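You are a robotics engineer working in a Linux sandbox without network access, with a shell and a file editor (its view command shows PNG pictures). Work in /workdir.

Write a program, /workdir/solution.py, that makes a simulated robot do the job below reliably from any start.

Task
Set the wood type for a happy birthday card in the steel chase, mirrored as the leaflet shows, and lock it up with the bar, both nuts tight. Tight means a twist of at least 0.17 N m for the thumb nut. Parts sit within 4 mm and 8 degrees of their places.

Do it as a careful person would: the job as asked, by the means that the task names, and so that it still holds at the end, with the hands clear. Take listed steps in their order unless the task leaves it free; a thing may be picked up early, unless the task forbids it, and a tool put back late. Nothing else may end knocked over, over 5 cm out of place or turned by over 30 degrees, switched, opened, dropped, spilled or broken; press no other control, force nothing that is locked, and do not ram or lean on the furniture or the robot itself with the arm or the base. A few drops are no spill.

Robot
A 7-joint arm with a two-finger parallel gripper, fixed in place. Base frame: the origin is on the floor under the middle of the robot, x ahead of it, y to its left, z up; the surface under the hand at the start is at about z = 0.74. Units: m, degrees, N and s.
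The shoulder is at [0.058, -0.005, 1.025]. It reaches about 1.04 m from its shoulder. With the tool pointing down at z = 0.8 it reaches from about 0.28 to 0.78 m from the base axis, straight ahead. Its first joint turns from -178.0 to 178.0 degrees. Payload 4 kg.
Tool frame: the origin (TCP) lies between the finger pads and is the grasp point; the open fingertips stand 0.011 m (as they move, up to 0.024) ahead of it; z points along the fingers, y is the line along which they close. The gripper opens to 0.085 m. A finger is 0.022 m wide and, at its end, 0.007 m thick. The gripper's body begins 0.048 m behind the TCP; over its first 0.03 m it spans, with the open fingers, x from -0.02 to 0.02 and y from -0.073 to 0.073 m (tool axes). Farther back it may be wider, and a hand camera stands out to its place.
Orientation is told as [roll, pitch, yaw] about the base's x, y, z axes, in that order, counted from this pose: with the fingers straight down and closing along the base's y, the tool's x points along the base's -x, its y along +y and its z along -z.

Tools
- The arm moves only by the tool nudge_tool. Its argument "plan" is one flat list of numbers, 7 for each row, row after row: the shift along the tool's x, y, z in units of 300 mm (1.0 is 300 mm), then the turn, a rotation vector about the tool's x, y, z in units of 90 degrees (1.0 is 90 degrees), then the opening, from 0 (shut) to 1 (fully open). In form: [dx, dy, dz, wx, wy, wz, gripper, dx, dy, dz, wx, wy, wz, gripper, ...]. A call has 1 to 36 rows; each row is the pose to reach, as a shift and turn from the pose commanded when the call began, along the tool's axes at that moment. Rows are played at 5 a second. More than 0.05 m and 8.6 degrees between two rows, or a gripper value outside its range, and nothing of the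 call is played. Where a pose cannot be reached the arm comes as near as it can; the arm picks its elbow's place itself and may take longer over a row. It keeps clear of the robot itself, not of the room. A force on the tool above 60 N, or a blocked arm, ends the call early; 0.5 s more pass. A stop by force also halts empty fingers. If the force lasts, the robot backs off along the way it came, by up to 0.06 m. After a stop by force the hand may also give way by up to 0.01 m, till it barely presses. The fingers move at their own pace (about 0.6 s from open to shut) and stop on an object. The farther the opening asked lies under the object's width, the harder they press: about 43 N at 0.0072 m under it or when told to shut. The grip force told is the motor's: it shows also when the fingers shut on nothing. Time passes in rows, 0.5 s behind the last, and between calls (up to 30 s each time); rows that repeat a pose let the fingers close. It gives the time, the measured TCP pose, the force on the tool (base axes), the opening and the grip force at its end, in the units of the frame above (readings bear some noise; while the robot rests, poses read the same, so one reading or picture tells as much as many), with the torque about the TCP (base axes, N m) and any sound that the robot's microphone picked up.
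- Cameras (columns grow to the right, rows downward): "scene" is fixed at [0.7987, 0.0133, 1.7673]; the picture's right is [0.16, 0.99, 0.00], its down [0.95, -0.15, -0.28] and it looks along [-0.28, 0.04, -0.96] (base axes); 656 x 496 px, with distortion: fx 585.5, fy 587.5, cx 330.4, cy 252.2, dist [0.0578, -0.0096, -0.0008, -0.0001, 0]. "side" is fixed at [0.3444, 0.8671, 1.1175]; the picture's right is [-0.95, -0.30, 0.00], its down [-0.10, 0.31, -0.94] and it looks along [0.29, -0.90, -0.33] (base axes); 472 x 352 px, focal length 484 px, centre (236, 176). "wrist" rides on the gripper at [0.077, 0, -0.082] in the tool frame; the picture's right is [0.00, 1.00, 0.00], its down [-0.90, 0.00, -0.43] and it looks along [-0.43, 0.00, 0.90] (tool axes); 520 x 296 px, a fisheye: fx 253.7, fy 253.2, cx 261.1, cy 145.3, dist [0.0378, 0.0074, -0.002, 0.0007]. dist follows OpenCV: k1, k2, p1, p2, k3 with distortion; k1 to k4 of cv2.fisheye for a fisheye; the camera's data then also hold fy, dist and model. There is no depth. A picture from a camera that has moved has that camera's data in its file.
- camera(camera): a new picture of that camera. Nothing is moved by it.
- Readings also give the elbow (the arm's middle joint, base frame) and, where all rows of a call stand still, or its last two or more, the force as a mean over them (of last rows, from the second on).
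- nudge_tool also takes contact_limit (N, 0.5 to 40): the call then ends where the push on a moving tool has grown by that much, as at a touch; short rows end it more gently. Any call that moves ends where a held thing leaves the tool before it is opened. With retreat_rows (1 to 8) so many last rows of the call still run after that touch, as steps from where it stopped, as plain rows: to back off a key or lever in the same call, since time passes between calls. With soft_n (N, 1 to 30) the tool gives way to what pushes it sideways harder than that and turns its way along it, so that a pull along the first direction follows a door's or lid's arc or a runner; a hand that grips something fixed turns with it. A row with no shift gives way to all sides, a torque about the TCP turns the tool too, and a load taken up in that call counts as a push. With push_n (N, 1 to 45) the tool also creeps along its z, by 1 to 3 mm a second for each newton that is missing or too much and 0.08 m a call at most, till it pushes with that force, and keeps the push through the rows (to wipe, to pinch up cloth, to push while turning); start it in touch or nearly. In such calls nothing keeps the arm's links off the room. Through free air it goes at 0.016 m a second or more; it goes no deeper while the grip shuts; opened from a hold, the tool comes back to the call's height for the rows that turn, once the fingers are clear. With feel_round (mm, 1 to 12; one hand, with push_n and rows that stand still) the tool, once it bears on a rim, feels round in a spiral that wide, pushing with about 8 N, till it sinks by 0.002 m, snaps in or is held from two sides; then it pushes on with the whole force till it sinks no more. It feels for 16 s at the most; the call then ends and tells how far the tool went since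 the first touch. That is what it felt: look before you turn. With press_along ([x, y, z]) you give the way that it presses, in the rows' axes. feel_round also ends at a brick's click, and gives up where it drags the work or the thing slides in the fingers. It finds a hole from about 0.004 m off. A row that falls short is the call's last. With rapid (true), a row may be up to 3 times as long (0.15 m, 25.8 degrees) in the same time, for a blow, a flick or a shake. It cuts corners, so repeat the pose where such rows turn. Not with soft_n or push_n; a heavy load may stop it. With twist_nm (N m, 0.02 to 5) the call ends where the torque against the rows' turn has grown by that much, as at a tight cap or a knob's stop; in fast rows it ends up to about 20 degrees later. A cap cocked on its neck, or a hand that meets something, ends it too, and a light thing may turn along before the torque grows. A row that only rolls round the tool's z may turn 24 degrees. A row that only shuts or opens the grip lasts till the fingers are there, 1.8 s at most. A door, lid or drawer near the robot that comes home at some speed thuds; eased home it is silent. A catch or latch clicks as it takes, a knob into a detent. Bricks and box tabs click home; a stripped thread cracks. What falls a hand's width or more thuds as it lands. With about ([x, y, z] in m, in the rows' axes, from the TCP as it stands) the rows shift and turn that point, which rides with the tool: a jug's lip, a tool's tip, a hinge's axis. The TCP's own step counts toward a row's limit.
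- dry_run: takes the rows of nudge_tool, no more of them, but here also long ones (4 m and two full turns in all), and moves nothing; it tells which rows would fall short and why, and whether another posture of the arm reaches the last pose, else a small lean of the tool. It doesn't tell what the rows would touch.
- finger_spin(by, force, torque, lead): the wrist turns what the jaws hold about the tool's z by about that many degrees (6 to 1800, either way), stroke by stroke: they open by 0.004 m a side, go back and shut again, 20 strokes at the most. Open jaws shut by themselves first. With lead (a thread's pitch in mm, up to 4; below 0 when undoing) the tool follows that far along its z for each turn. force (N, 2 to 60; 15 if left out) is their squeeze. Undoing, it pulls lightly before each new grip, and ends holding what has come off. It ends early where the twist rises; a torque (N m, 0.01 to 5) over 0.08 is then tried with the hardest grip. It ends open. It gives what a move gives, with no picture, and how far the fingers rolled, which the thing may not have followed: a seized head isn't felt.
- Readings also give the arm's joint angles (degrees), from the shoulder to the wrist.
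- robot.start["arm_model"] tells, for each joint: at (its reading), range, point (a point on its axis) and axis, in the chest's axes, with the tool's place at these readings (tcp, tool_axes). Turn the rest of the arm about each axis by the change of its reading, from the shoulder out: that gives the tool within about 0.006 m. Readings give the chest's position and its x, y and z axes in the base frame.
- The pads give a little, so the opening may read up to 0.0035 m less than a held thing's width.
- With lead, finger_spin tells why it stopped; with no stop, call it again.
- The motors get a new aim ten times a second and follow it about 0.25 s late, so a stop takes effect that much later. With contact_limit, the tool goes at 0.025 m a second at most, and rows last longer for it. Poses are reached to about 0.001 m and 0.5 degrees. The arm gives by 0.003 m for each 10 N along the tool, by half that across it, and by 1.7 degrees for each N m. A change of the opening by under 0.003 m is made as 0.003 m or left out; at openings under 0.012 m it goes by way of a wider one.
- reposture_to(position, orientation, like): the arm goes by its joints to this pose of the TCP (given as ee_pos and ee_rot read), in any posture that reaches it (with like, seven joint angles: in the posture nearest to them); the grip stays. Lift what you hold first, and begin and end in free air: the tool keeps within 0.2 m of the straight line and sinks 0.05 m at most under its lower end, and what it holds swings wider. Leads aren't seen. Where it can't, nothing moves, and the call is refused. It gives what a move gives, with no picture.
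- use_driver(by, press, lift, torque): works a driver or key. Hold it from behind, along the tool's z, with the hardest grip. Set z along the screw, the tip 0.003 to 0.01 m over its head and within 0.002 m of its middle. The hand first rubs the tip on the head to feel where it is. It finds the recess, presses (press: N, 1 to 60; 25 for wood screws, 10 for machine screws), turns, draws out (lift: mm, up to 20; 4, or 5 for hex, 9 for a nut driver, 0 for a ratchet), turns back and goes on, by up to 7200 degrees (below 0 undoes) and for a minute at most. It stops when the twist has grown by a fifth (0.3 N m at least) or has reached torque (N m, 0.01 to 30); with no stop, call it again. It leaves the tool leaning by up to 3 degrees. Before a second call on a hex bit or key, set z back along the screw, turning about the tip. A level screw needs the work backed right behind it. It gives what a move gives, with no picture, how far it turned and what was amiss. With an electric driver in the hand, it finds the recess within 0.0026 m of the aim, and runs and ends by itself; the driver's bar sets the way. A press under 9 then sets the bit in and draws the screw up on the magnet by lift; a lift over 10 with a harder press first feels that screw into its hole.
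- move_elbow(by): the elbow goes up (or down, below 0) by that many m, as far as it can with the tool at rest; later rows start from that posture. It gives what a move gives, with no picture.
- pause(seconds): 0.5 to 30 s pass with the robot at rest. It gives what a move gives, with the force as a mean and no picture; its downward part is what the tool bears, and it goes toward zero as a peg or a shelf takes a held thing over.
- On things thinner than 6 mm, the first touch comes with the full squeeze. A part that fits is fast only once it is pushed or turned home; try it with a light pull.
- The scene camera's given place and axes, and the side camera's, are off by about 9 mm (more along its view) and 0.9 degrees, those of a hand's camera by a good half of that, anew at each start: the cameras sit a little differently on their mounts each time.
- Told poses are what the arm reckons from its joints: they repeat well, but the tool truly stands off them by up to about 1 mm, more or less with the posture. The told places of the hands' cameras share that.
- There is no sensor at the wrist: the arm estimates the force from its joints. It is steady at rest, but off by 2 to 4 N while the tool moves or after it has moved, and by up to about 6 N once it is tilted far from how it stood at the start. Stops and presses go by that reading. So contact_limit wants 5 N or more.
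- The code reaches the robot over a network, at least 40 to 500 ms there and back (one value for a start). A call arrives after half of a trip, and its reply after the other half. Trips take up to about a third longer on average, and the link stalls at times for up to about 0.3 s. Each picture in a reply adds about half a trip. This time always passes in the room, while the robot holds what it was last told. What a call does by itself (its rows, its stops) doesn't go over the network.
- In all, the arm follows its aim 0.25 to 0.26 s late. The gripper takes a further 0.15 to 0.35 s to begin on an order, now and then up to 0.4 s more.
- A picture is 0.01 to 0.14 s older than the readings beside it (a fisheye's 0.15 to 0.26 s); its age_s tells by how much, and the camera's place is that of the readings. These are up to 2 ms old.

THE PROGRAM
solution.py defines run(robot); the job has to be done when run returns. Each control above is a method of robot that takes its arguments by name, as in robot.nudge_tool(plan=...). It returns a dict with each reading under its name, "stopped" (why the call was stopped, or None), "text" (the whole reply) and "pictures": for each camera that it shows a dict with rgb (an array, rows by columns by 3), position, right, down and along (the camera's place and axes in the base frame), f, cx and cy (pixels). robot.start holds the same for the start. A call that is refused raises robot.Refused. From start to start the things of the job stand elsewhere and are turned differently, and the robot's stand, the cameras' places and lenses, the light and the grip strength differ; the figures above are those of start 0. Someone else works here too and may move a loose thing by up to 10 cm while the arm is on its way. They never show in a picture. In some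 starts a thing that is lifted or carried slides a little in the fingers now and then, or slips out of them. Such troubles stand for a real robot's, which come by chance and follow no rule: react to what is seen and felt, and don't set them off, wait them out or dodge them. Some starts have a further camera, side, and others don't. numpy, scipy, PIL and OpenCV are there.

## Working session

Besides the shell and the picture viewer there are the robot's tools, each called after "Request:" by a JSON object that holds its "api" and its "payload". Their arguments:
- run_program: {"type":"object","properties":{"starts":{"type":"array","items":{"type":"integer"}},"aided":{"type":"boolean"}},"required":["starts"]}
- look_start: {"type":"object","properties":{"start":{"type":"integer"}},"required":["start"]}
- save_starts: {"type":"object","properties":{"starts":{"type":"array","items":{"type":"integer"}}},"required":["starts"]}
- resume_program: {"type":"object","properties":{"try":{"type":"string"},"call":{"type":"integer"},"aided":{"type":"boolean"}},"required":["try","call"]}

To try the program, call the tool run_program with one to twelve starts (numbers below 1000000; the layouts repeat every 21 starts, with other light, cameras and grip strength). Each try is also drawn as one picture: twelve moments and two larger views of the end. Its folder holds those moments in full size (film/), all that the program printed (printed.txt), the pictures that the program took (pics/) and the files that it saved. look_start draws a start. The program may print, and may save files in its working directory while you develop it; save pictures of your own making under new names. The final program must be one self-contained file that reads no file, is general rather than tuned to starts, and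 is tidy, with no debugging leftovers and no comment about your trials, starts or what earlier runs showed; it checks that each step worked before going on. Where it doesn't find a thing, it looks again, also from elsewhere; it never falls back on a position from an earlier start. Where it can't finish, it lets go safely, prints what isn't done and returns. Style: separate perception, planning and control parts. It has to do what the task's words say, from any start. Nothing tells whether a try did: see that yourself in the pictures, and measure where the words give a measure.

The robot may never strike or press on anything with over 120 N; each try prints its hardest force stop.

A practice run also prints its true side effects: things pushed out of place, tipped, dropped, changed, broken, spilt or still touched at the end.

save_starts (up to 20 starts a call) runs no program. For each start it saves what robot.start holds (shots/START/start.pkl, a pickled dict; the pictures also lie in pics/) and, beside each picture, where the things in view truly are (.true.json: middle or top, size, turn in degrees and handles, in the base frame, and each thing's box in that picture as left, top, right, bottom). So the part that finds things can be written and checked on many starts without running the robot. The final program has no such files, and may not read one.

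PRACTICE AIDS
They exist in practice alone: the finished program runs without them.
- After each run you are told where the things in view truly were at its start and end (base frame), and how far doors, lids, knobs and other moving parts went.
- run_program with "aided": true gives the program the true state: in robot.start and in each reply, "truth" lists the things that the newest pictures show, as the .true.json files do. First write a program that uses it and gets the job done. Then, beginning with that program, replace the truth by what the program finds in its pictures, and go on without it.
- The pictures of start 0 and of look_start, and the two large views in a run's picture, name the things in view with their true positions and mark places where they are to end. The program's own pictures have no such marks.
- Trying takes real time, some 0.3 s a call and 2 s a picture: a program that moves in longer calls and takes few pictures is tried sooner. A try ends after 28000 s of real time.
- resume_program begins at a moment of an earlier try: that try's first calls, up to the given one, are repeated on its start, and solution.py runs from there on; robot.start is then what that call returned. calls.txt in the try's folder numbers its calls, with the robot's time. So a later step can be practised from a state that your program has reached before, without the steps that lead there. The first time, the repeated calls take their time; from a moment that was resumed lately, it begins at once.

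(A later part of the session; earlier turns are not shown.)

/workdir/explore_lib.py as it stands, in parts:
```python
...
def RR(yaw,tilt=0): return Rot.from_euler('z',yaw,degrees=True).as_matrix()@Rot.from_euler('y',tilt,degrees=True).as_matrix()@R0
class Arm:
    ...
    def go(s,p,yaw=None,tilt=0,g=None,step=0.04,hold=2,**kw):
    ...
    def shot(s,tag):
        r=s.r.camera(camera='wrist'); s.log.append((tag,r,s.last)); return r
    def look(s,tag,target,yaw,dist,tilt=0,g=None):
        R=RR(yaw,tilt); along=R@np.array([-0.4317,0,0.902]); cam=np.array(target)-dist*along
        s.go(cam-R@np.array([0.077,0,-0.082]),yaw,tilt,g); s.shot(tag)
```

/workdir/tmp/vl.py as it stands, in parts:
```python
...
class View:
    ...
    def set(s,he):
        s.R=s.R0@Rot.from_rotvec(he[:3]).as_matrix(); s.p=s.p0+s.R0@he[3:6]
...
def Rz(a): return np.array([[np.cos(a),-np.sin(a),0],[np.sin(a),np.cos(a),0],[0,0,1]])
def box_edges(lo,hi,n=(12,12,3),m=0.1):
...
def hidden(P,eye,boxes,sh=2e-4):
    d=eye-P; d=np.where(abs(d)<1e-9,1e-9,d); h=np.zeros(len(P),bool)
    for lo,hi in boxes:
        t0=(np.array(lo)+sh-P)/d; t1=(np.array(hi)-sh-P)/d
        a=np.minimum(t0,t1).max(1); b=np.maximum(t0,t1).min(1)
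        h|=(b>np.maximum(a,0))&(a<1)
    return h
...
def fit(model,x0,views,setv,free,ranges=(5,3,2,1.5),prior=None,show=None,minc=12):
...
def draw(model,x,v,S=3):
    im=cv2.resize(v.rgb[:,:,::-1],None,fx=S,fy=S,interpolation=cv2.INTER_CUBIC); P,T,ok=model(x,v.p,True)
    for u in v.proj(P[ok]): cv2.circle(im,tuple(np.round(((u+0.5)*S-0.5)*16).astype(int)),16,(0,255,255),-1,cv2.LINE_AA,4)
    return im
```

View /workdir/tmp/a.png

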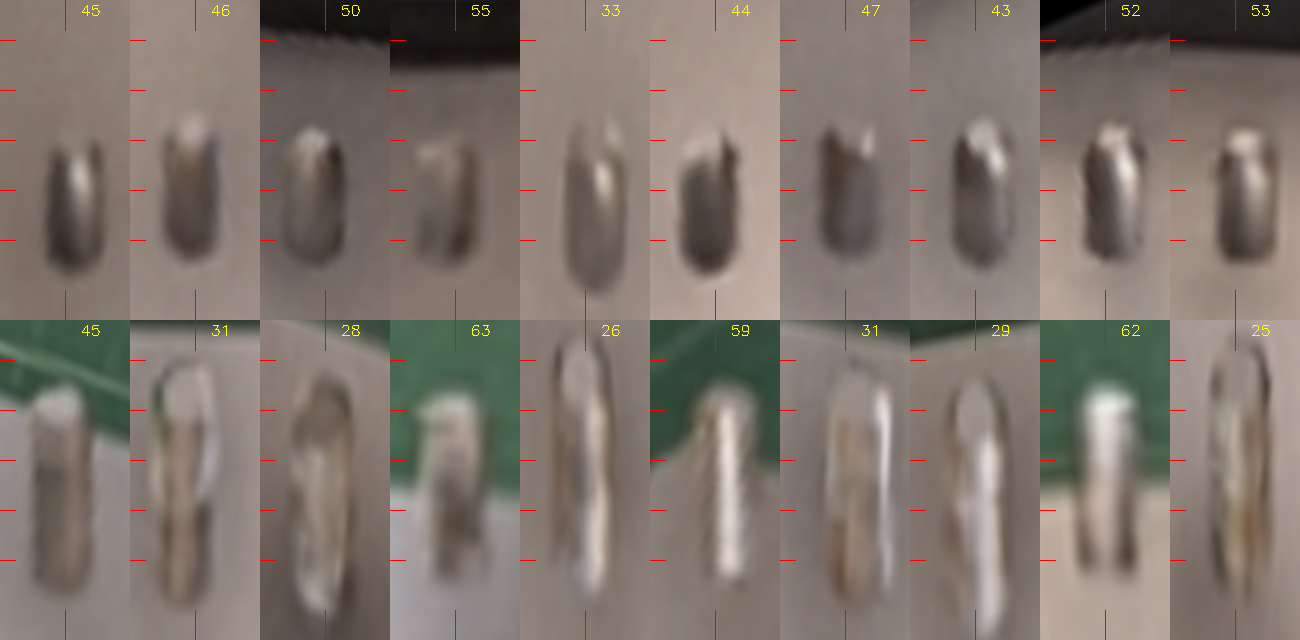

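View /workdir/tmp/b.png

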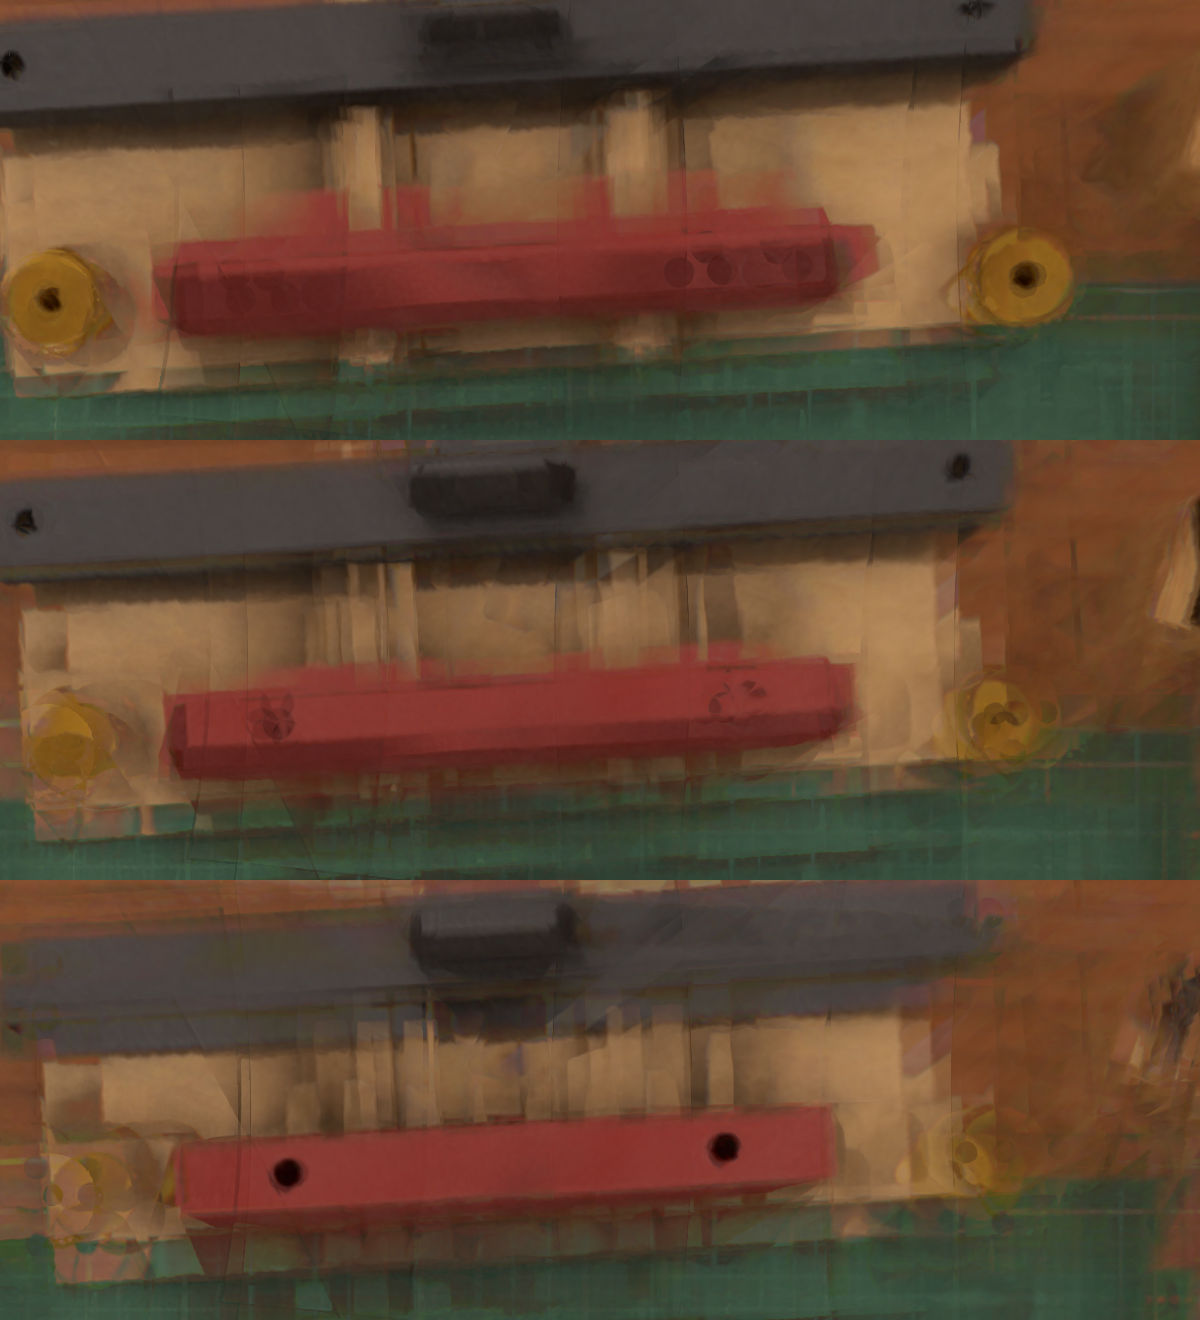

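```bash
cd /workdir; cat > tmp/f2.py <<'E'
import sys; sys.path.insert(0,'/workdir/tmp')
from vl import *
log=pickle.load(open('/workdir/runs/004_start0/log.pkl','rb')); xc=np.load('/workdir/tmp/chasefit.npy')
VV=[View(r['pictures']['wrist'],xc[:6]) for t,r,_ in log]
V=VV[23:35]+[VV[i] for i in (2,6,8,9,18,19,11,12)]
th=np.arange(16)*2*np.pi/16; C=np.stack([np.cos(th),np.sin(th),0*th],1); CT=np.stack([-np.sin(th),np.cos(th),0*th],1)
def mk(boxf,circf,ns,top_only=False):
    U=[box_edges([0,0,0],[1,1,1],n) for n in ns]
    def model(x,eye,full):
        B=boxf(x); R=Rz(x[3]); o=x[:3]
        P=[np.array(lo)+u[0]*(np.array(hi)-lo) for (lo,hi),u in zip(B,U)]; nb=sum(len(p) for p in P)
        cs=circf(x); P=np.vstack(P+[np.array(c)+r*C for c,r,k in cs])
        if not full: return P@R.T+o
        T=np.vstack([u[1] for u in U]+[CT for _ in cs]); e=(eye-o)@R; d=e-P; d/=np.linalg.norm(d,axis=1)[:,None]
        ok=np.ones(len(P),bool)
        if U:
            N=np.vstack([u[2] for u in U]); f=np.einsum('nkj,nj->nk',N,d[:nb]); ok[:nb]=(f[:,0]*f[:,1]<0)|((f.min(1)>0.3))
        for j,(c,r,k) in enumerate(cs):
            sl=slice(nb+16*j,nb+16*j+16); f=(C*d[sl]).sum(1)
            if k=='bot': ok[sl]=f>0.15
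            if k=='top': ok[sl]=(f<0)|(f>0.3)
        ok&=~hidden(P,e,B)
        return P@R.T+o,T@R.T,ok
    return model
def run(name,model,x0,names,V,free=None,rngs=(6,4,3,2,2)):
    n=len(x0); x0=np.r_[x0,np.zeros(3*len(V))]
    def setv(v,x,i): v.set(xc[:6]+np.r_[0,0,0,x[n+3*i:n+3*i+3]])
    free=list(range(n)) if free is None else free
    pr=lambda z:z[n:]/0.0004*0.5
    x,_=fit(model,x0,V,setv,free,ranges=rngs,minc=8)
    x,_=fit(model,x,V,setv,free+list(range(n,len(x))),ranges=(2,1.5),prior=pr,minc=8)
    print(name,' '.join(f'{k}={a*1e3:.2f}({s*1e3:.2f})' for k,a,s in zip(names.split(),x,fit.sd)))
    return x
m=mk(lambda x:[([-x[4],-x[5],-x[6]],[x[4],x[5],0])],lambda x:[([s*x[7],x[9],0],x[8],'h') for s in (-1,1)],[(24,4,3)])
x=run('reglet',m,[0.705,0.0635,0.771,-np.pi/2+0.057,0.082,0.009,0.014,0.055,0.0035,0],'x y z yaw L W H hx hr hy',V); im1=draw(m,x,V[8])
m=mk(lambda x:[([-x[4],-x[5],-x[6]],[x[4],x[5],0]),([-x[10],x[13]-x[11],0],[x[10],x[13]+x[11],x[12]])],lambda x:[([s*x[7],x[9],0],x[8],'h') for s in (-1,1)],[(30,4,1),(8,2,3)])
x=run('bar',m,[0.761,0.067,0.761,-np.pi/2+0.057,0.131,0.011,0.005,0.12,0.0035,0,0.02,0.004,0.012,0],'x y z yaw L W H hx hr hy kL kW kH ky',V); im2=draw(m,x,V[8])
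m=mk(lambda x:[],lambda x:[([0,0,0],x[4],'top'),([0,0,0],x[5],'h'),([0,0,-x[6]],x[4],'bot')],[])
for p in [(0.700,0.177),(0.706,-0.066)]:
    x=run('nut',m,[*p,0.757,0,0.012,0.003,0.01],'x y z yaw R r H',V[:12],[0,1,2,4,5,6])
cv2.imwrite('/workdir/tmp/a.png',np.vstack([im1[150:650,200:1400],im2[150:650,200:1400]]))
# pins and studs, in the chase frame
o=xc[6:9].copy(); o[2]=0.746; R=Rz(xc[9]); V=VV[:23]
for i,v in enumerate(V): v.set(xc[:6]+xc[17+6*i:23+6*i])
for (px,py,h) in [(-0.055,0.008,0.007),(0.055,0.008,0.007),(-0.12,-0.048,0.014),(0.12,-0.048,0.014)]:
    def model(x,eye,full):
        c=o+R@[x[0],x[1],0]; d=eye-c; hz=np.hypot(*d[:2]); a=np.array([d[0],d[1],0])/hz; b=np.array([-a[1],a[0],0])
        zs=np.linspace(0.001,h,6)[:,None]*[0,0,1]; P=np.vstack([c+s*x[2]*b+zs for s in (-1,1)])
        if not full: return P
        return P,np.tile([0,0,1.],(12,1)),np.full(12,hz/d[2]>0.4)
    x,_=fit(model,[px,py,0.003],V,lambda *a:0,[0,1,2],ranges=(2,1.5,1.5),minc=8); print(x*1e3,fit.sd*1e3)
E
python3 tmp/f2.py
```

```text
2 1342 0.1733215742466267
1.5 1419 0.07555685540173969
reglet x=705.15(0.07) y=63.64(0.06) z=768.95(0.09) yaw=-1512.53(0.25) L=81.94(0.05) W=8.97(0.01) H=14.74(0.06) hx=55.04(0.04) hr=3.40(0.01) hy=-0.06(0.02)
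2 1417 0.18211961425376905
1.5 1441 0.09866725286113058
bar x=762.90(0.09) y=67.05(0.06) z=761.14(0.10) yaw=-1512.56(0.24) L=131.91(0.09) W=10.86(0.02) H=6.63(0.06) hx=118.77(0.07) hr=3.46(0.02) hy=0.04(0.04) kL=19.35(0.05) kW=4.88(0.04) kH=13.21(0.06) ky=0.70(0.06)
2 205 0.2972359393520426
1.5 235 0.122930344421734
nut x=700.64(0.11) y=178.65(0.12) z=755.93(0.17) yaw=0.00(0.00) R=11.63(0.05) r=3.08(0.03) H=12.33(0.17)
2 247 0.20897619388188995
1.5 267 0.10037815535299158
nut x=706.28(0.11) y=-67.46(0.12) z=756.40(0.15) yaw=0.00(0.00) R=11.58(0.05) r=3.05(0.03) H=10.13(0.11)
1.5 144 0.1551895040831381
[-55.1393232    6.9456895    2.92646891] [0.04220702 0.02760236 0.02325843]
1.5 140 0.19165180559856085
[54.96317957  6.99501273  2.90790142] [0.05105617 0.03106988 0.02706175]
1.5 116 0.20075329849491605
[-119.02247867  -47.51860587    2.66449719] [0.06781065 0.04141118 0.0366219 ]
1.5 88 0.4964881819115746
[119.16004052 -47.74252869   2.62684601] [0.06287793 0.06905695 0.04439887]
```

View /workdir/tmp/a.png

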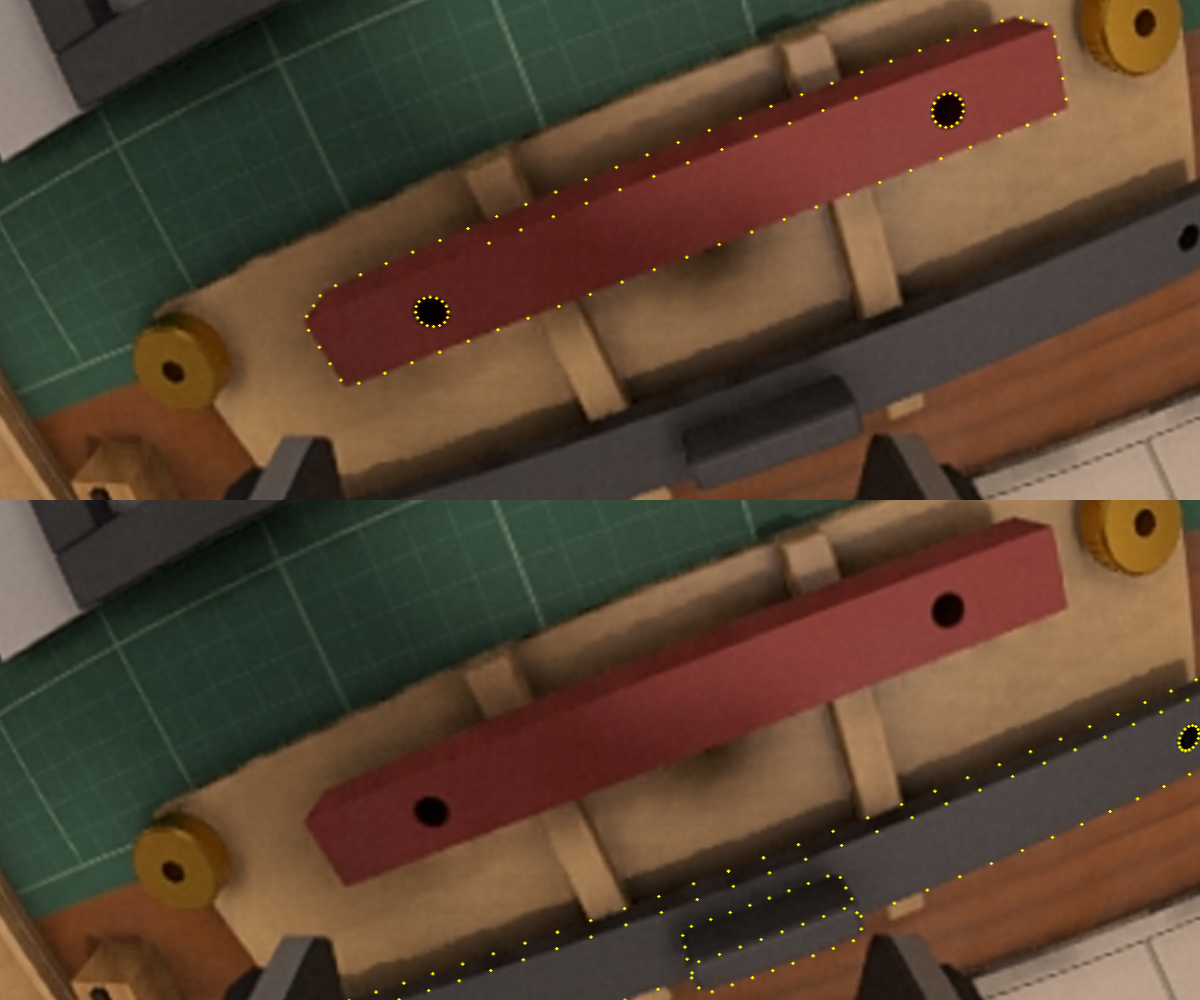

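```bash
cd /workdir; cat explore_lib.py > solution.py; cat >> solution.py <<'E'
def run(robot):
    a=Arm(robot)
    a.go([0.574,0.042,0.9],-150)
    for i,yaw in enumerate([-90,-180,-270]):
        a.look('chase',[0.574,0.042,0.745],yaw,0.22)
    B={'H':(0.59,0.273),'D':(0.59,0.325),'Y':(0.65,0.273),'A':(0.65,0.325),'*':(0.65,0.377),'T':(0.71,0.325),'E':(0.71,0.377),'I':(0.728,0.275),
       'Y2':(0.744,-0.117),'R':(0.588,-0.163),'*2':(0.648,-0.181),'H2':(0.644,-0.233),'L':(0.705,-0.237),'P':(0.641,-0.285),'B':(0.581,-0.28)}
    ys=[-270,-180,-90,-30]
    for k,(x,y) in B.items():
        for yaw in ys:
            d=0.066 if yaw in(-270,-90) else 0.035
            a.go(np.array([x,y,0.797])-RR(yaw)@[d,0,0],yaw,hold=3); a.shot(k)
        ys=ys[::-1]
    pickle.dump(a.log,open('log.pkl','wb'))
E
```

```text
(no output)
```

Request:
{"api": "run_program", "payload": {"starts": [0], "aided": true}}

```text
start 0: the program ran to its end; ended at 189 s after 128 calls; force stops 0; side effects: none; picture: runs/005_start0/film.png
truly, at the start (base frame, m): type chase middle [0.574, 0.042, 0.751], turned -90.0 degrees; daisy block middle [0.65, 0.377, 0.757], turned -87.0 degrees; letter h block middle [0.59, 0.273, 0.757], turned -89.0 degrees; letter a block middle [0.65, 0.325, 0.757], turned -92.0 degrees; letter p block middle [0.579, 0.389, 0.757], turned 142.0 degrees; letter p block middle [0.641, -0.285, 0.757], turned -97.0 degrees; letter y block middle [0.65, 0.273, 0.757], turned -90.0 degrees; daisy block middle [0.648, -0.181, 0.757], turned -94.0 degrees; letter b block middle [0.581, -0.28, 0.757], turned -96.0 degrees; letter i block middle [0.728, 0.275, 0.757], turned 169.0 degrees; letter r block middle [0.588, -0.163, 0.757], turned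 -151.0 degrees; letter t block middle [0.71, 0.325, 0.757], turned -93.0 degrees; letter h block middle [0.644, -0.233, 0.757], turned -92.0 degrees; letter d block middle [0.59, 0.325, 0.757], turned -91.0 degrees; letter a block middle [0.716, -0.293, 0.757], turned -19.0 degrees; letter y block middle [0.744, -0.117, 0.752], turned -106.0 degrees
truly, at the end (base frame, m): type chase middle [0.574, 0.042, 0.751], turned -90.0 degrees; daisy block middle [0.65, 0.377, 0.757], turned -87.0 degrees; letter h block middle [0.59, 0.273, 0.757], turned -89.0 degrees; letter a block middle [0.65, 0.325, 0.757], turned -92.0 degrees; letter p block middle [0.579, 0.389, 0.757], turned 142.0 degrees; letter p block middle [0.641, -0.285, 0.757], turned -97.0 degrees; letter y block middle [0.65, 0.273, 0.757], turned -90.0 degrees; daisy block middle [0.648, -0.181, 0.757], turned -94.0 degrees; letter b block middle [0.581, -0.28, 0.757], turned -96.0 degrees; letter i block middle [0.728, 0.275, 0.757], turned 169.0 degrees; letter r block middle [0.588, -0.163, 0.757], turned -151.0 degrees; letter t block middle [0.71, 0.325, 0.757], turned -93.0 degrees; letter h block middle [0.644, -0.233, 0.757], turned -92.0 degrees; letter d block middle [0.59, 0.325, 0.757], turned -91.0 degrees; letter a block middle [0.716, -0.293, 0.757], turned -19.0 degrees; letter y block middle [0.744, -0.117, 0.752], turned -106.0 degrees
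801] | joints allow a turn about the tool's z of: [260.0, -170.0] | 
go [ 0.606 -0.285  0.797] -180 0 time_s: 173.7 | ee_pos: [0.6648, 0.032, 0.7824] | ee_rot: [-4.0, 2.3, 126.9] | wrist_force: [-1.5, -0.8, -1.7] | mean force: [-1.61, -0.65, -0.99] | moment: [0.09, -0.15, -0.1] | opening: 0.0853 | gripper_force: 0.1 | joint angles: [27.9, 61.0, 52.3, 76.9, -52.5, 62.1, -21.8] | elbow: [0.391, 0.166, 1.224] | joints allow a turn about the tool's z of: [160.0, -270.0] | 
go [ 0.641 -0.219  0.797] -270 0 time_s: 177.3 | ee_pos: [0.7385, 0.0437, 0.7878] | ee_rot: [-2.1, -3.8, 37.3] | wrist_force: [-1.2, 0.5, -0.9] | mean force: [-1.3, 0.52, -1.01] | moment: [-0.05, -0.15, -0.12] | opening: 0.0853 | gripper_force: 0.1 | joint angles: [24.7, 72.1, 65.0, 54.4, -63.1, 77.8, -118.9] | elbow: [0.429, 0.16, 1.148] | joints allow a turn about the tool's z of: [50.0, -340.0] | 
go [ 0.581 -0.214  0.797] -270 0 time_s: 178.9 | ee_pos: [0.7064, 0.0945, 0.7858] | ee_rot: [-2.3, -3.9, 37.3] | wrist_force: [0.3, 0.9, -1.0] | mean force: [-0.21, 0.78, -1.3] | moment: [-0.1, 0.03, -0.2] | opening: 0.0853 | gripper_force: 0.1 | joint angles: [32.8, 69.8, 64.6, 63.5, -62.4, 74.2, -119.3] | elbow: [0.3981, 0.2079, 1.1651] | joints allow a turn about the tool's z of: [60.0, -350.0] | 
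go [ 0.546 -0.28   0.797] -180 0 time_s: 182.6 | ee_pos: [0.633, 0.0826, 0.7797] | ee_rot: [-4.1, 2.1, 127.0] | wrist_force: [-0.9, 1.1, -1.7] | mean force: [-0.59, 0.85, -1.68] | moment: [-0.04, -0.11, -0.12] | opening: 0.0853 | gripper_force: 0.0 | joint angles: [35.0, 58.8, 52.3, 83.7, -53.1, 58.8, -23.9] | elbow: [0.3611, 0.2019, 1.2381] | joints allow a turn about the tool's z of: [160.0, -280.0] | 
go [ 0.581 -0.346  0.797] -90 0 time_s: 186.2 | ee_pos: [0.6018, 0.0155, 0.7774] | ee_rot: [2.3, 4.0, -142.9] | wrist_force: [-1.6, 0.7, -1.3] | mean force: [-1.67, 0.78, -1.57] | moment: [-0.01, -0.32, -0.08] | opening: 0.0853 | gripper_force: 0.1 | joint angles: [19.9, 49.1, 31.4, 91.9, -35.3, 44.3, 63.8] | elbow: [0.3629, 0.103, 1.2981] | joints allow a turn about the tool's z of: [260.0, -190.0] | 
go [ 0.6113 -0.2975  0.797 ] -30 0 time_s: 189.0 | ee_pos: [0.6584, 0.0198, 0.781] | ee_rot: [4.6, -0.2, -83.0] | wrist_force: [0.0, 0.4, 0.7] | mean force: [-0.36, 0.47, 0.7] | moment: [-0.01, 0.11, -0.08] | opening: 0.0853 | gripper_force: 0.0 | joint angles: [11.0, 52.1, 17.6, 77.9, -19.1, 48.2, 108.9] | elbow: [0.388, 0.0579, 1.2819] | joints allow a turn about the tool's z of: [310.0, -120.0] |
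```

```bash
cd /workdir; grep -n -m2 -B2 -i "reach\|short\|stopp" runs/005_start0/printed.txt | sed 's/wrist_force.*joint angles//' | cut -c1-420; sed -n 20,30p runs/005_start0/printed.txt | sed 's/wrist_force.*joint angles//' | cut -c1-200
```

```text
19-go [0.615 0.325 0.797] -180 0 time_s: 59.3 | ee_pos: [0.6144, 0.3246, 0.797] | ee_rot: [0.0, 0.1, -179.8] | : [28.1, 58.9, -5.3, 57.1, 5.0, 64.1, -32.8] | elbow: [0.38, 0.165, 1.243] | joints allow a turn about the tool's z of: [160.0, -230.0] | 
20-go [0.65  0.391 0.797] -270 0 time_s: 63.1 | ee_pos: [0.6495, 0.391, 0.7967] | ee_rot: [0.0, 0.1, 89.9] | : [36.3, 71.0, 12.9, 29.4, -12.3, 80.3, -120.0] | elbow: [0.3838, 0.2308, 1.1609] | joints allow a turn about the tool's z of: [60.0, -310.0] | 
21:go [0.65  0.443 0.797] -270 0 time_s: 64.7 | ee_pos: [0.6488, 0.4337, 0.7963] | ee_rot: [-0.2, 0.1, 89.9] | : [36.6, 82.6, 15.1, 2.0, -14.8, 95.3, -126.1] | elbow: [0.3981, 0.2451, 1.0779] | out of reach, approached as far as the arm can: row 2 (row 2: joint 4 at its end (1 is at the shoulder); short by 0.008 m and 0.0 degrees) | joints allow a turn about the tool's z of: [50.0, -300.0] | 
--
23-go [0.65  0.311 0.797] -90 0 time_s: 72.0 | ee_pos: [0.6488, 0.3022, 0.7958] | ee_rot: [0.2, 0.0, -90.2] | : [20.8, 62.9, -17.5, 50.4, 16.8, 68.5, 54.6] | elbow: [0.4111, 0.1279, 1.218] | joints allow a turn about the tool's z of: [260.0, -130.0] | 
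24-go [0.6803 0.3595 0.797 ] -30 0 time_s: 74.9 | ee_pos: [0.6795, 0.3507, 0.7964] | ee_rot: [0.2, 0.2, -30.0] | : [24.4, 74.0, -26.6, 26.0, 25.4, 82.5, 114.2] | elbow: [0.4301, 0.1619, 1.1441] | joints allow a turn about the tool's z of: [300.0, -60.0] | 
25:go [0.7403 0.3075 0.797 ] -30 0 time_s: 76.3 | ee_pos: [0.7239, 0.3103, 0.7967] | ee_rot: [0.5, -0.2, -30.0] | : [24.6, 83.2, -24.6, 2.2, 24.4, 94.3, 124.4] | elbow: [0.4419, 0.168, 1.0769] | out of reach, approached as far as the arm can: row 2 (row 2: joint 4 at its end (1 is at the shoulder); short by 0.019 m and 0.0 degrees) | joints allow a turn about the tool's z of: [300.0, -50.0] | 
go [0.65  0.391 0.797] -270 0 time_s: 63.1 | ee_pos: [0.6495, 0.391, 0.7967] | ee_rot: [0.0, 0.1, 89.9] | : [36.3, 71.0, 12.9, 29.4, -12.3, 80.3, -120.0] | elbow: [0.3838, 0.2308, 1.1609] | joints all
go [0.65  0.443 0.797] -270 0 time_s: 64.7 | ee_pos: [0.6488, 0.4337, 0.7963] | ee_rot: [-0.2, 0.1, 89.9] | : [36.6, 82.6, 15.1, 2.0, -14.8, 95.3, -126.1] | elbow: [0.3981, 0.2451, 1.0779] | out of re
go [0.615 0.377 0.797] -180 0 time_s: 68.4 | ee_pos: [0.6139, 0.3679, 0.7965] | ee_rot: [0.0, 0.2, 179.9] | : [33.9, 62.1, 1.0, 49.5, -0.8, 68.3, -33.3] | elbow: [0.3719, 0.2031, 1.2219] | joints allo
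go [0.65  0.311 0.797] -90 0 time_s: 72.0 | ee_pos: [0.6488, 0.3022, 0.7958] | ee_rot: [0.2, 0.0, -90.2] | : [20.8, 62.9, -17.5, 50.4, 16.8, 68.5, 54.6] | elbow: [0.4111, 0.1279, 1.218] | joints allow
go [0.6803 0.3595 0.797 ] -30 0 time_s: 74.9 | ee_pos: [0.6795, 0.3507, 0.7964] | ee_rot: [0.2, 0.2, -30.0] | : [24.4, 74.0, -26.6, 26.0, 25.4, 82.5, 114.2] | elbow: [0.4301, 0.1619, 1.1441] | joints 
go [0.7403 0.3075 0.797 ] -30 0 time_s: 76.3 | ee_pos: [0.7239, 0.3103, 0.7967] | ee_rot: [0.5, -0.2, -30.0] | : [24.6, 83.2, -24.6, 2.2, 24.4, 94.3, 124.4] | elbow: [0.4419, 0.168, 1.0769] | out of r
go [0.71  0.259 0.797] -90 0 time_s: 79.2 | ee_pos: [0.6939, 0.2619, 0.796] | ee_rot: [0.3, 0.3, -89.9] | : [16.9, 67.0, -18.1, 40.9, 17.2, 73.5, 61.0] | elbow: [0.4308, 0.107, 1.1909] | joints allow 
go [0.675 0.325 0.797] -180 0 time_s: 82.8 | ee_pos: [0.6586, 0.3281, 0.7962] | ee_rot: [-0.3, 0.5, -179.9] | : [28.2, 64.9, -1.2, 43.3, 1.1, 71.2, -29.0] | elbow: [0.398, 0.1751, 1.2042] | joints all
go [0.71  0.391 0.797] -270 0 time_s: 86.6 | ee_pos: [0.687, 0.3842, 0.7963] | ee_rot: [-0.9, -0.1, 101.2] | : [31.6, 82.9, 12.9, 1.4, -12.7, 94.9, -110.1] | elbow: [0.419, 0.2139, 1.0762] | out of re
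go [0.71  0.443 0.797] -270 0 time_s: 88.0 | ee_pos: [0.6845, 0.3919, 0.7962] | ee_rot: [-1.1, -0.6, 101.2] | : [32.1, 82.9, 12.7, 1.4, -12.9, 94.5, -110.6] | elbow: [0.4168, 0.217, 1.076] | out of re
go [0.675 0.377 0.797] -180 0 time_s: 91.6 | ee_pos: [0.6627, 0.3202, 0.7952] | ee_rot: [-0.3, 1.1, -168.7] | : [28.1, 64.3, 0.7, 44.8, -0.7, 69.7, -16.3] | elbow: [0.3971, 0.174, 1.208] | joints allo
```

```bash
cd /workdir; mkdir -p src; cat > src/00_head.py <<'E'
"""Sets a HAPPY BIRTHDAY forme in the steel chase and locks it up."""
import itertools
from dataclasses import dataclass

import cv2
import numpy as np
from scipy import ndimage
from scipy.spatial.transform import Rotation

MM = 1e-3
DEG = np.pi / 180
UP = np.array([0.0, 0.0, 1.0])


# =============================================================================
# Geometry
# =============================================================================

def wrap(angle):
    return (angle + np.pi) % (2 * np.pi) - np.pi


def turn(rotvec):
    return cv2.Rodrigues(np.asarray(rotvec, float))[0]


def unit(v):
    return v / (np.linalg.norm(v, axis=-1, keepdims=True) + 1e-12)


class Pose:
    """A rigid placement: axes R (as columns) and origin p."""

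    def __init__(self, p=(0, 0, 0), R=np.eye(3)):
        self.p, self.R = np.array(p, float), np.array(R, float)

    @staticmethod
    def flat(p, yaw=0.0):
        return Pose(p, turn(yaw * UP))

    def __matmul__(self, other):
        return Pose(self.apply(other.p), self.R @ other.R)

    def inv(self):
        return Pose(-self.R.T @ self.p, self.R.T)

    def apply(self, points):
        return np.asarray(points, float) @ self.R.T + self.p

    def local(self, points):
        return (np.asarray(points, float) - self.p) @ self.R

    def shifted(self, by):
        return Pose(self.p + by, self.R)

    def moved(self, step):
        """Shifted by step[:3] and turned about its own origin by step[3:], in the outer axes."""
        return Pose(self.p + step[:3], turn(step[3:]) @ self.R)

    def step_to(self, other):
        return np.r_[other.p - self.p, Rotation.from_matrix(other.R @ self.R.T).as_rotvec()]

    @property
    def yaw(self):
        return np.arctan2(self.R[1, 0], self.R[0, 0])

    @property
    def tilt(self):
        return np.arccos(np.clip(abs(self.R[2, 2]), 0, 1))


FINGERS_DOWN = np.diag([-1.0, 1.0, -1.0])


def hand_pose(p, yaw, lean=(0, 0, 0)):
    """Fingers down, turned by yaw and then leaned by a level rotation vector."""
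    return Pose(p, turn(lean) @ turn(yaw * UP) @ FINGERS_DOWN)


def yaw_and_lean(hand):
    axis = np.cross(UP, -hand.R[:, 2])
    lean = unit(axis) * np.arctan2(np.linalg.norm(axis), -hand.R[2, 2])
    return Pose(R=turn(-lean) @ hand.R @ FINGERS_DOWN).yaw, lean
E
cat > src/50_arm.py <<'E'


# =============================================================================
# Control: the arm
# =============================================================================

class Trouble(Exception):
    """A step did not work out; the job goes on from a fresh look."""


class Arm:
    """Moves in absolute poses, always reckoned from the newest reading."""

    def __init__(self, robot):
        self.robot = robot
        self.mount = np.zeros(6)
        self.asked = MAX_OPENING
        self._take(robot.start)

    def _take(self, reply):
        self.reply = reply
        angles = Rotation.from_euler("xyz", reply["ee_rot"], degrees=True)
        self.pose = Pose(reply["ee_pos"], angles.as_matrix() @ FINGERS_DOWN)
        self.opening = reply["opening"]
        self.force = np.array(reply.get("mean force", reply["wrist_force"]))
        return reply

    def _path(self, goals, pace):
        """Poses along straight legs; the wrist never turns through the end of its range."""
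        yaw, lean = yaw_and_lean(self.pose)
        joint = self.reply["joint angles"][6] * DEG
        p = self.pose.p
        yaw = joint + wrap(wrist_turn(p, yaw) - joint) + bearing(p) - np.pi
        path = []
        for goal in goals:
            to_yaw, to_lean = yaw_and_lean(goal)
            near = yaw + wrap(to_yaw - yaw)
            if abs(near - yaw) < 30 * DEG and abs(near + np.pi - bearing(goal.p)) < 200 * DEG:
                to_yaw = near
            else:
                to_yaw = wrist_turn(goal.p, to_yaw) + bearing(goal.p) - np.pi
            swing = abs(to_yaw - yaw) + np.linalg.norm(to_lean - lean)
            count = int(max(np.linalg.norm(goal.p - p) / pace, swing / (8 * DEG))) + 1
            for t in np.arange(1, count + 1) / count:
                path.append(hand_pose(p + t * (goal.p - p), yaw + t * (to_yaw - yaw), lean + t * (to_lean - lean)))
            p, yaw, lean = goal.p, to_yaw, to_lean
        return path

    def _rows(self, path):
        rows = []
        for pose in path:
            step = self.pose.inv() @ pose
            spin = Rotation.from_matrix(step.R).as_rotvec() / (90 * DEG)
            rows += [*(step.p / 0.3), *spin, self.asked / MAX_OPENING]
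        return [float(value) for value in rows]

    def move(self, *goals, pace=0.04, rest=0, **guards):
        """Goes through the poses, `pace` m a row. Returns why it was stopped, or None."""
        path = self._path(goals, pace)
        path += path[-1:] * rest
        while path:
            count = 1
            while count < min(len(path), 36) and np.linalg.norm(self.pose.step_to(path[count])[3:]) < 170 * DEG:
                count += 1
            rows, path = self._rows(path[:count]), path[count:]
            reply = self._take(self.robot.nudge_tool(plan=rows, **guards))
            if reply["stopped"]:
                return reply["stopped"]
            if "out of reach" in reply["text"]:
                return "out of reach"
        return None

    def grip(self, opening):
        self.asked = float(np.clip(opening, 0, MAX_OPENING))
        self._take(self.robot.nudge_tool(plan=self._rows([self.pose] * 3)))

    def rest(self, seconds=0.5):
        self._take(self.robot.pause(seconds=seconds))
E
cat > src/40_reach.py <<'E'


MAX_OPENING = 0.085
SHOULDER = np.array([0.06, 0.0, 1.0247])
WRIST_BEHIND = 0.3095
ARM_SPAN = 0.724


def bearing(p):
    return np.arctan2(p[1] - SHOULDER[1], p[0] - SHOULDER[0])


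def wrist_turn(p, yaw):
    """About what the last joint reads with the hand at p and this yaw."""
    return wrap(yaw + np.pi - bearing(p))


def stretch(hand):
    return np.linalg.norm(hand.apply([0, 0, -WRIST_BEHIND]) - SHOULDER)
E
cat src/00_head.py src/40_reach.py src/50_arm.py > solution.py; cat >> solution.py <<'E'
import pickle
def run(robot):
    a=Arm(robot); log=[]
    def show(tag): print(tag,a.reply['text'].split('joint angles')[0].replace('\n',' | '),a.reply['stopped'])
    def shot(tag):
        a.rest(); log.append((tag,robot.camera(camera='wrist'),a.reply))
    def look(tag,target,yaw,dist,tilt=0):
        h=hand_pose([0,0,0],yaw*DEG,turn(yaw*DEG*UP)@[0,tilt*DEG,0]); h.p=np.array(target)-dist*(h.R@[-0.4317,0,0.902])-h.R@[0.077,0,-0.082]
        h.p[2]=max(h.p[2],0.797)
        if stretch(h)>ARM_SPAN: return
        s=a.move(h); shot(tag)
        if s: show(tag)
    a.move(hand_pose([0.574,0.042,0.9],-150*DEG))
    for yaw in [-90,-180,-270]: look('chase',[0.574,0.042,0.745],yaw,0.22)
    B={'*':(0.65,0.377),'T':(0.71,0.325),'E':(0.71,0.377),'I':(0.728,0.275),
       'Y2':(0.744,-0.117),'R':(0.588,-0.163),'*2':(0.648,-0.181),'H2':(0.644,-0.233),'L':(0.705,-0.237),'P':(0.641,-0.285),'B':(0.581,-0.28)}
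    for k,(x,y) in B.items():
        az=np.degrees(bearing([x,y]))
        for dy,tilt in [(180,22),(130,15),(230,15),(30,-10),(90,5)]:
            look(k,[x,y,0.768],az+dy,0.14,tilt)
    # small moves
    h=hand_pose([0.42,0.04,0.80],-90*DEG); a.move(h); show('at')
    for d in [0.2,0.2,0.2,-0.2,-0.2,0.5,0.5,-0.5,-0.5,1,-1]:
        p0=a.pose.p; a.move(a.pose.shifted(np.array([d,d,d])*MM)); p1=a.pose.p; a.rest(); print(d,((p1-p0)/MM).round(1),((a.pose.p-p0)/MM).round(1))
    for d in [0.2,0.2,-0.2,-0.2,0.5,-0.5]:
        a.move(a.pose.moved(np.array([0,0,0,0,0,d*DEG]))); print(d,a.reply['ee_rot'])
    for o in [0.085,0.045,0.034,0.02,0]:
        a.move(hand_pose([0.42,0.04,0.78],-90*DEG)); a.grip(o); show('open')
        a.move(hand_pose([0.42,0.04,0.745],-90*DEG),pace=0.002,contact_limit=6); show('touch'); a.rest(); show('rest')
        for k in range(4):
            a.move(a.pose.shifted(UP*MM),rest=2); show('up')
    a.move(hand_pose([0.42,0.04,0.82],-90*DEG))
    print(a.reply.keys())
    pickle.dump(log,open('log.pkl','wb'))
E
```

```text
(no output)
```

Request:
{"api": "run_program", "payload": {"starts": [0], "aided": true}}

```text
start 0: the program ran to its end; ended at 363 s after 248 calls; force stops 0; side effects: none; picture: runs/006_start0/film.png
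truly, at the start (base frame, m): type chase middle [0.574, 0.042, 0.751], turned -90.0 degrees; daisy block middle [0.65, 0.377, 0.757], turned -87.0 degrees; letter h block middle [0.59, 0.273, 0.757], turned -89.0 degrees; letter a block middle [0.65, 0.325, 0.757], turned -92.0 degrees; letter p block middle [0.579, 0.389, 0.757], turned 142.0 degrees; letter p block middle [0.641, -0.285, 0.757], turned -97.0 degrees; letter y block middle [0.65, 0.273, 0.757], turned -90.0 degrees; daisy block middle [0.648, -0.181, 0.757], turned -94.0 degrees; letter b block middle [0.581, -0.28, 0.757], turned -96.0 degrees; letter i block middle [0.728, 0.275, 0.757], turned 169.0 degrees; letter r block middle [0.588, -0.163, 0.757], turned -151.0 degrees; letter t block middle [0.71, 0.325, 0.757], turned -93.0 degrees; letter h block middle [0.644, -0.233, 0.757], turned -92.0 degrees; letter d block middle [0.59, 0.325, 0.757], turned -91.0 degrees; letter a block middle [0.716, -0.293, 0.757], turned -19.0 degrees; letter y block middle [0.744, -0.117, 0.752], turned -106.0 degrees
truly, at the end (base frame, m): type chase middle [0.574, 0.042, 0.751], turned -90.0 degrees; daisy block middle [0.65, 0.377, 0.757], turned -87.0 degrees; letter h block middle [0.59, 0.273, 0.757], turned -89.0 degrees; letter a block middle [0.65, 0.325, 0.757], turned -92.0 degrees; letter p block middle [0.579, 0.389, 0.757], turned 142.0 degrees; letter p block middle [0.641, -0.285, 0.757], turned -97.0 degrees; letter y block middle [0.65, 0.273, 0.757], turned -90.0 degrees; daisy block middle [0.648, -0.181, 0.757], turned -94.0 degrees; letter b block middle [0.581, -0.28, 0.757], turned -96.0 degrees; letter i block middle [0.728, 0.275, 0.757], turned 169.0 degrees; letter r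 block middle [0.588, -0.163, 0.757], turned -151.0 degrees; letter t block middle [0.71, 0.325, 0.757], turned -93.0 degrees; letter h block middle [0.644, -0.233, 0.757], turned -92.0 degrees; letter d block middle [0.59, 0.325, 0.757], turned -91.0 degrees; letter a block middle [0.716, -0.293, 0.757], turned -19.0 degrees; letter y block middle [0.744, -0.117, 0.752], turned -106.0 degrees
 wrist_force: [0.3, -0.3, -0.6] | mean force: [0.3, -0.3, -0.47] | moment: [0.1, 0.2, -0.13] | opening: 0.02 | gripper_force: 0.1 |  None
up time_s: 349.9 | ee_pos: [0.4197, 0.0396, 0.7673] | ee_rot: [0.0, 0.0, -90.1] | wrist_force: [-0.5, 0.2, -1.0] | mean force: [-0.36, 0.25, -0.83] | moment: [0.09, 0.18, -0.09] | opening: 0.02 | gripper_force: 0.1 |  None
up time_s: 351.1 | ee_pos: [0.4201, 0.0395, 0.7683] | ee_rot: [0.0, 0.0, -90.1] | wrist_force: [-1.0, 0.2, -1.3] | mean force: [-0.99, 0.22, -1.31] | moment: [0.04, 0.07, -0.09] | opening: 0.02 | gripper_force: 0.0 |  None
open time_s: 353.4 | ee_pos: [0.4197, 0.0405, 0.7796] | ee_rot: [0.1, 0.0, -89.6] | wrist_force: [-1.8, 1.9, -1.8] | mean force: [-1.8, 1.88, -1.74] | moment: [-0.29, -0.02, -0.06] | opening: 0.0 | gripper_force: 32.4 |  None
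touch time_s: 356.0 | ee_pos: [0.4205, 0.0404, 0.7637] | ee_rot: [0.0, 0.0, -90.0] | wrist_force: [-0.9, 0.8, 1.8] | moment: [-0.02, -0.04, -0.13] | opening: 0.0 | gripper_force: 32.1 |  stopped in row 10: the force on the tool changed by as much as was asked; the commanded pose now lies on the row's line, as far along as the tool got
rest time_s: 357.1 | ee_pos: [0.4204, 0.0403, 0.7637] | ee_rot: [0.0, 0.0, -90.0] | wrist_force: [-1.0, 0.8, 1.4] | mean force: [-0.9, 0.83, 1.48] | moment: [-0.01, -0.03, -0.13] | opening: 0.0 | gripper_force: 32.3 |  None
up time_s: 358.2 | ee_pos: [0.4202, 0.0404, 0.7646] | ee_rot: [0.0, 0.0, -90.0] | wrist_force: [-1.2, 0.9, -0.1] | mean force: [-1.24, 0.93, -0.08] | moment: [-0.06, -0.11, -0.12] | opening: 0.0 | gripper_force: 32.6 |  None
up time_s: 359.4 | ee_pos: [0.4204, 0.0403, 0.7657] | ee_rot: [0.0, 0.0, -90.0] | wrist_force: [-0.9, 1.5, -1.2] | mean force: [-1.02, 1.45, -1.1] | moment: [-0.1, -0.03, -0.1] | opening: 0.0 | gripper_force: 32.2 |  None
up time_s: 360.5 | ee_pos: [0.4202, 0.0403, 0.767] | ee_rot: [0.0, 0.0, -90.0] | wrist_force: [-0.6, 0.7, -0.8] | mean force: [-0.75, 0.78, -0.79] | moment: [0.02, 0.02, -0.09] | opening: 0.0 | gripper_force: 32.4 |  None
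up time_s: 361.7 | ee_pos: [0.4202, 0.0403, 0.7676] | ee_rot: [0.0, 0.0, -90.0] | wrist_force: [-0.6, 0.3, -1.1] | mean force: [-0.66, 0.36, -1.03] | moment: [0.03, 0.06, -0.07] | opening: 0.0 | gripper_force: 32.3 |  None
dict_keys(['stopped', 'text', 'time_s', 'ee_pos', 'ee_rot', 'wrist_force', 'moment', 'opening', 'gripper_force', 'joint angles', 'elbow', "joints allow a turn about the tool's z of", 'chest position', 'chest axes', 'truth', 'pictures'])
```

```bash
cd /workdir; sed 's/ee_rot[^|]*|//; s/moment[^|]*|//; s/time_s[^|]*|//; s/gripper_force[^|]*|//' runs/006_start0/printed.txt | cut -c1-260 | awk 'NR<34 || NR>46'
```

```text
at  ee_pos: [0.4206, 0.0402, 0.8003] |  wrist_force: [-0.2, -0.4, 0.5] |  opening: 0.0853 |   None
0.2 [-0.1 -0.1 -0.2] [ 0.  -0.2 -0.1]
0.2 [0.  0.1 0. ] [0.  0.1 0. ]
0.2 [0. 0. 0.] [0.3 1.1 0. ]
-0.2 [ 0.  -0.1  0. ] [0. 0. 0.]
-0.2 [-0.3 -1.2 -0.1] [-0.2 -1.1  0. ]
0.5 [ 0.1  1.  -0.1] [ 0.1  0.9 -0.1]
0.5 [ 1.1 -0.2  1.1] [ 1.1 -0.1  1.1]
-0.5 [0. 0. 0.] [0. 0. 0.]
-0.5 [-1.5 -0.8 -1.2] [-1.4 -0.8 -1.1]
1 [1.5 0.8 1.1] [1.5 0.8 1.1]
-1 [-1.5 -1.  -1.1] [-1.4 -1.  -1. ]
0.2 [0.1, 0.0, -90.1]
0.2 [0.1, 0.0, -89.5]
-0.2 [0.1, 0.1, -90.1]
-0.2 [0.1, 0.0, -90.1]
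0.5 [0.1, 0.0, -89.5]
-0.5 [0.1, 0.0, -90.1]
open  ee_pos: [0.4203, 0.0401, 0.7803] |  wrist_force: [0.5, 0.0, -0.3] | mean force: [0.39, 0.0, -0.35] |  opening: 0.0853 |   None
touch  ee_pos: [0.4202, 0.0404, 0.7508] |  wrist_force: [-1.4, 0.9, 1.7] |  opening: 0.0853 |   stopped in row 18: the force on the tool changed by as much as was asked; the commanded pose now lies on the row's line, as far along as the tool got
rest  ee_pos: [0.4203, 0.0403, 0.7508] |  wrist_force: [-1.3, 0.7, 1.4] | mean force: [-1.33, 0.71, 1.52] |  opening: 0.0853 |   None
up  ee_pos: [0.4205, 0.0405, 0.7518] |  wrist_force: [-0.9, 0.6, -0.4] | mean force: [-0.93, 0.55, -0.23] |  opening: 0.0853 |   None
up  ee_pos: [0.4203, 0.0406, 0.7527] |  wrist_force: [-1.1, 0.6, -1.0] | mean force: [-1.14, 0.65, -0.9] |  opening: 0.0853 |   None
up  ee_pos: [0.4201, 0.0405, 0.7539] |  wrist_force: [-1.0, 1.1, -1.1] | mean force: [-0.99, 1.09, -1.07] |  opening: 0.0853 |   None
up  ee_pos: [0.4205, 0.0405, 0.7548] |  wrist_force: [-1.2, 1.0, -2.5] | mean force: [-1.24, 1.0, -2.27] |  opening: 0.0853 |   None
open  ee_pos: [0.4192, 0.0394, 0.7796] |  wrist_force: [-0.4, 0.9, -0.7] | mean force: [-0.54, 0.84, -0.8] |  opening: 0.0452 |   None
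touch  ee_pos: [0.42, 0.0398, 0.7618] |  wrist_force: [-0.3, -0.3, 0.7] |  opening: 0.0452 |   stopped in row 12: the force on the tool changed by as much as was asked; the commanded pose now lies on the row's line, as far along as the tool got
rest  ee_pos: [0.4201, 0.0397, 0.7618] |  wrist_force: [-0.2, -0.3, 0.4] | mean force: [-0.28, -0.27, 0.47] |  opening: 0.0452 |   None
up  ee_pos: [0.4203, 0.0399, 0.7629] |  wrist_force: [-1.1, -0.5, -1.1] | mean force: [-1.0, -0.44, -0.9] |  opening: 0.0452 |   None
up  ee_pos: [0.4205, 0.0399, 0.7636] |  wrist_force: [-0.5, 0.0, -1.4] | mean force: [-0.57, -0.05, -1.41] |  opening: 0.0452 |   None
up  ee_pos: [0.4203, 0.0398, 0.7646] |  wrist_force: [-0.1, -0.7, -1.7] | mean force: [-0.06, -0.58, -1.65] |  opening: 0.0452 |   None
up  ee_pos: [0.4205, 0.0397, 0.7657] |  wrist_force: [-0.5, 0.5, -1.8] | mean force: [-0.39, 0.39, -1.77] |  opening: 0.0452 |   None
open  ee_pos: [0.4197, 0.04, 0.78] |  wrist_force: [-1.7, 0.4, -2.4] | mean force: [-1.7, 0.35, -2.37] |  opening: 0.0341 |   None
open  ee_pos: [0.4197, 0.0405, 0.7796] |  wrist_force: [-1.8, 1.9, -1.8] | mean force: [-1.8, 1.88, -1.74] |  opening: 0.0 |   None
touch  ee_pos: [0.4205, 0.0404, 0.7637] |  wrist_force: [-0.9, 0.8, 1.8] |  opening: 0.0 |   stopped in row 10: the force on the tool changed by as much as was asked; the commanded pose now lies on the row's line, as far along as the tool got
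rest  ee_pos: [0.4204, 0.0403, 0.7637] |  wrist_force: [-1.0, 0.8, 1.4] | mean force: [-0.9, 0.83, 1.48] |  opening: 0.0 |   None
up  ee_pos: [0.4202, 0.0404, 0.7646] |  wrist_force: [-1.2, 0.9, -0.1] | mean force: [-1.24, 0.93, -0.08] |  opening: 0.0 |   None
up  ee_pos: [0.4204, 0.0403, 0.7657] |  wrist_force: [-0.9, 1.5, -1.2] | mean force: [-1.02, 1.45, -1.1] |  opening: 0.0 |   None
up  ee_pos: [0.4202, 0.0403, 0.767] |  wrist_force: [-0.6, 0.7, -0.8] | mean force: [-0.75, 0.78, -0.79] |  opening: 0.0 |   None
up  ee_pos: [0.4202, 0.0403, 0.7676] |  wrist_force: [-0.6, 0.3, -1.1] | mean force: [-0.66, 0.36, -1.03] |  opening: 0.0 |   None
dict_keys(['stopped', 'text', 'time_s', 'ee_pos', 'ee_rot', 'wrist_force', 'moment', 'opening', 'gripper_force', 'joint angles', 'elbow', "joints allow a turn about the tool's z of", 'chest position', 'chest axes', 'truth', 'pictures'])
```

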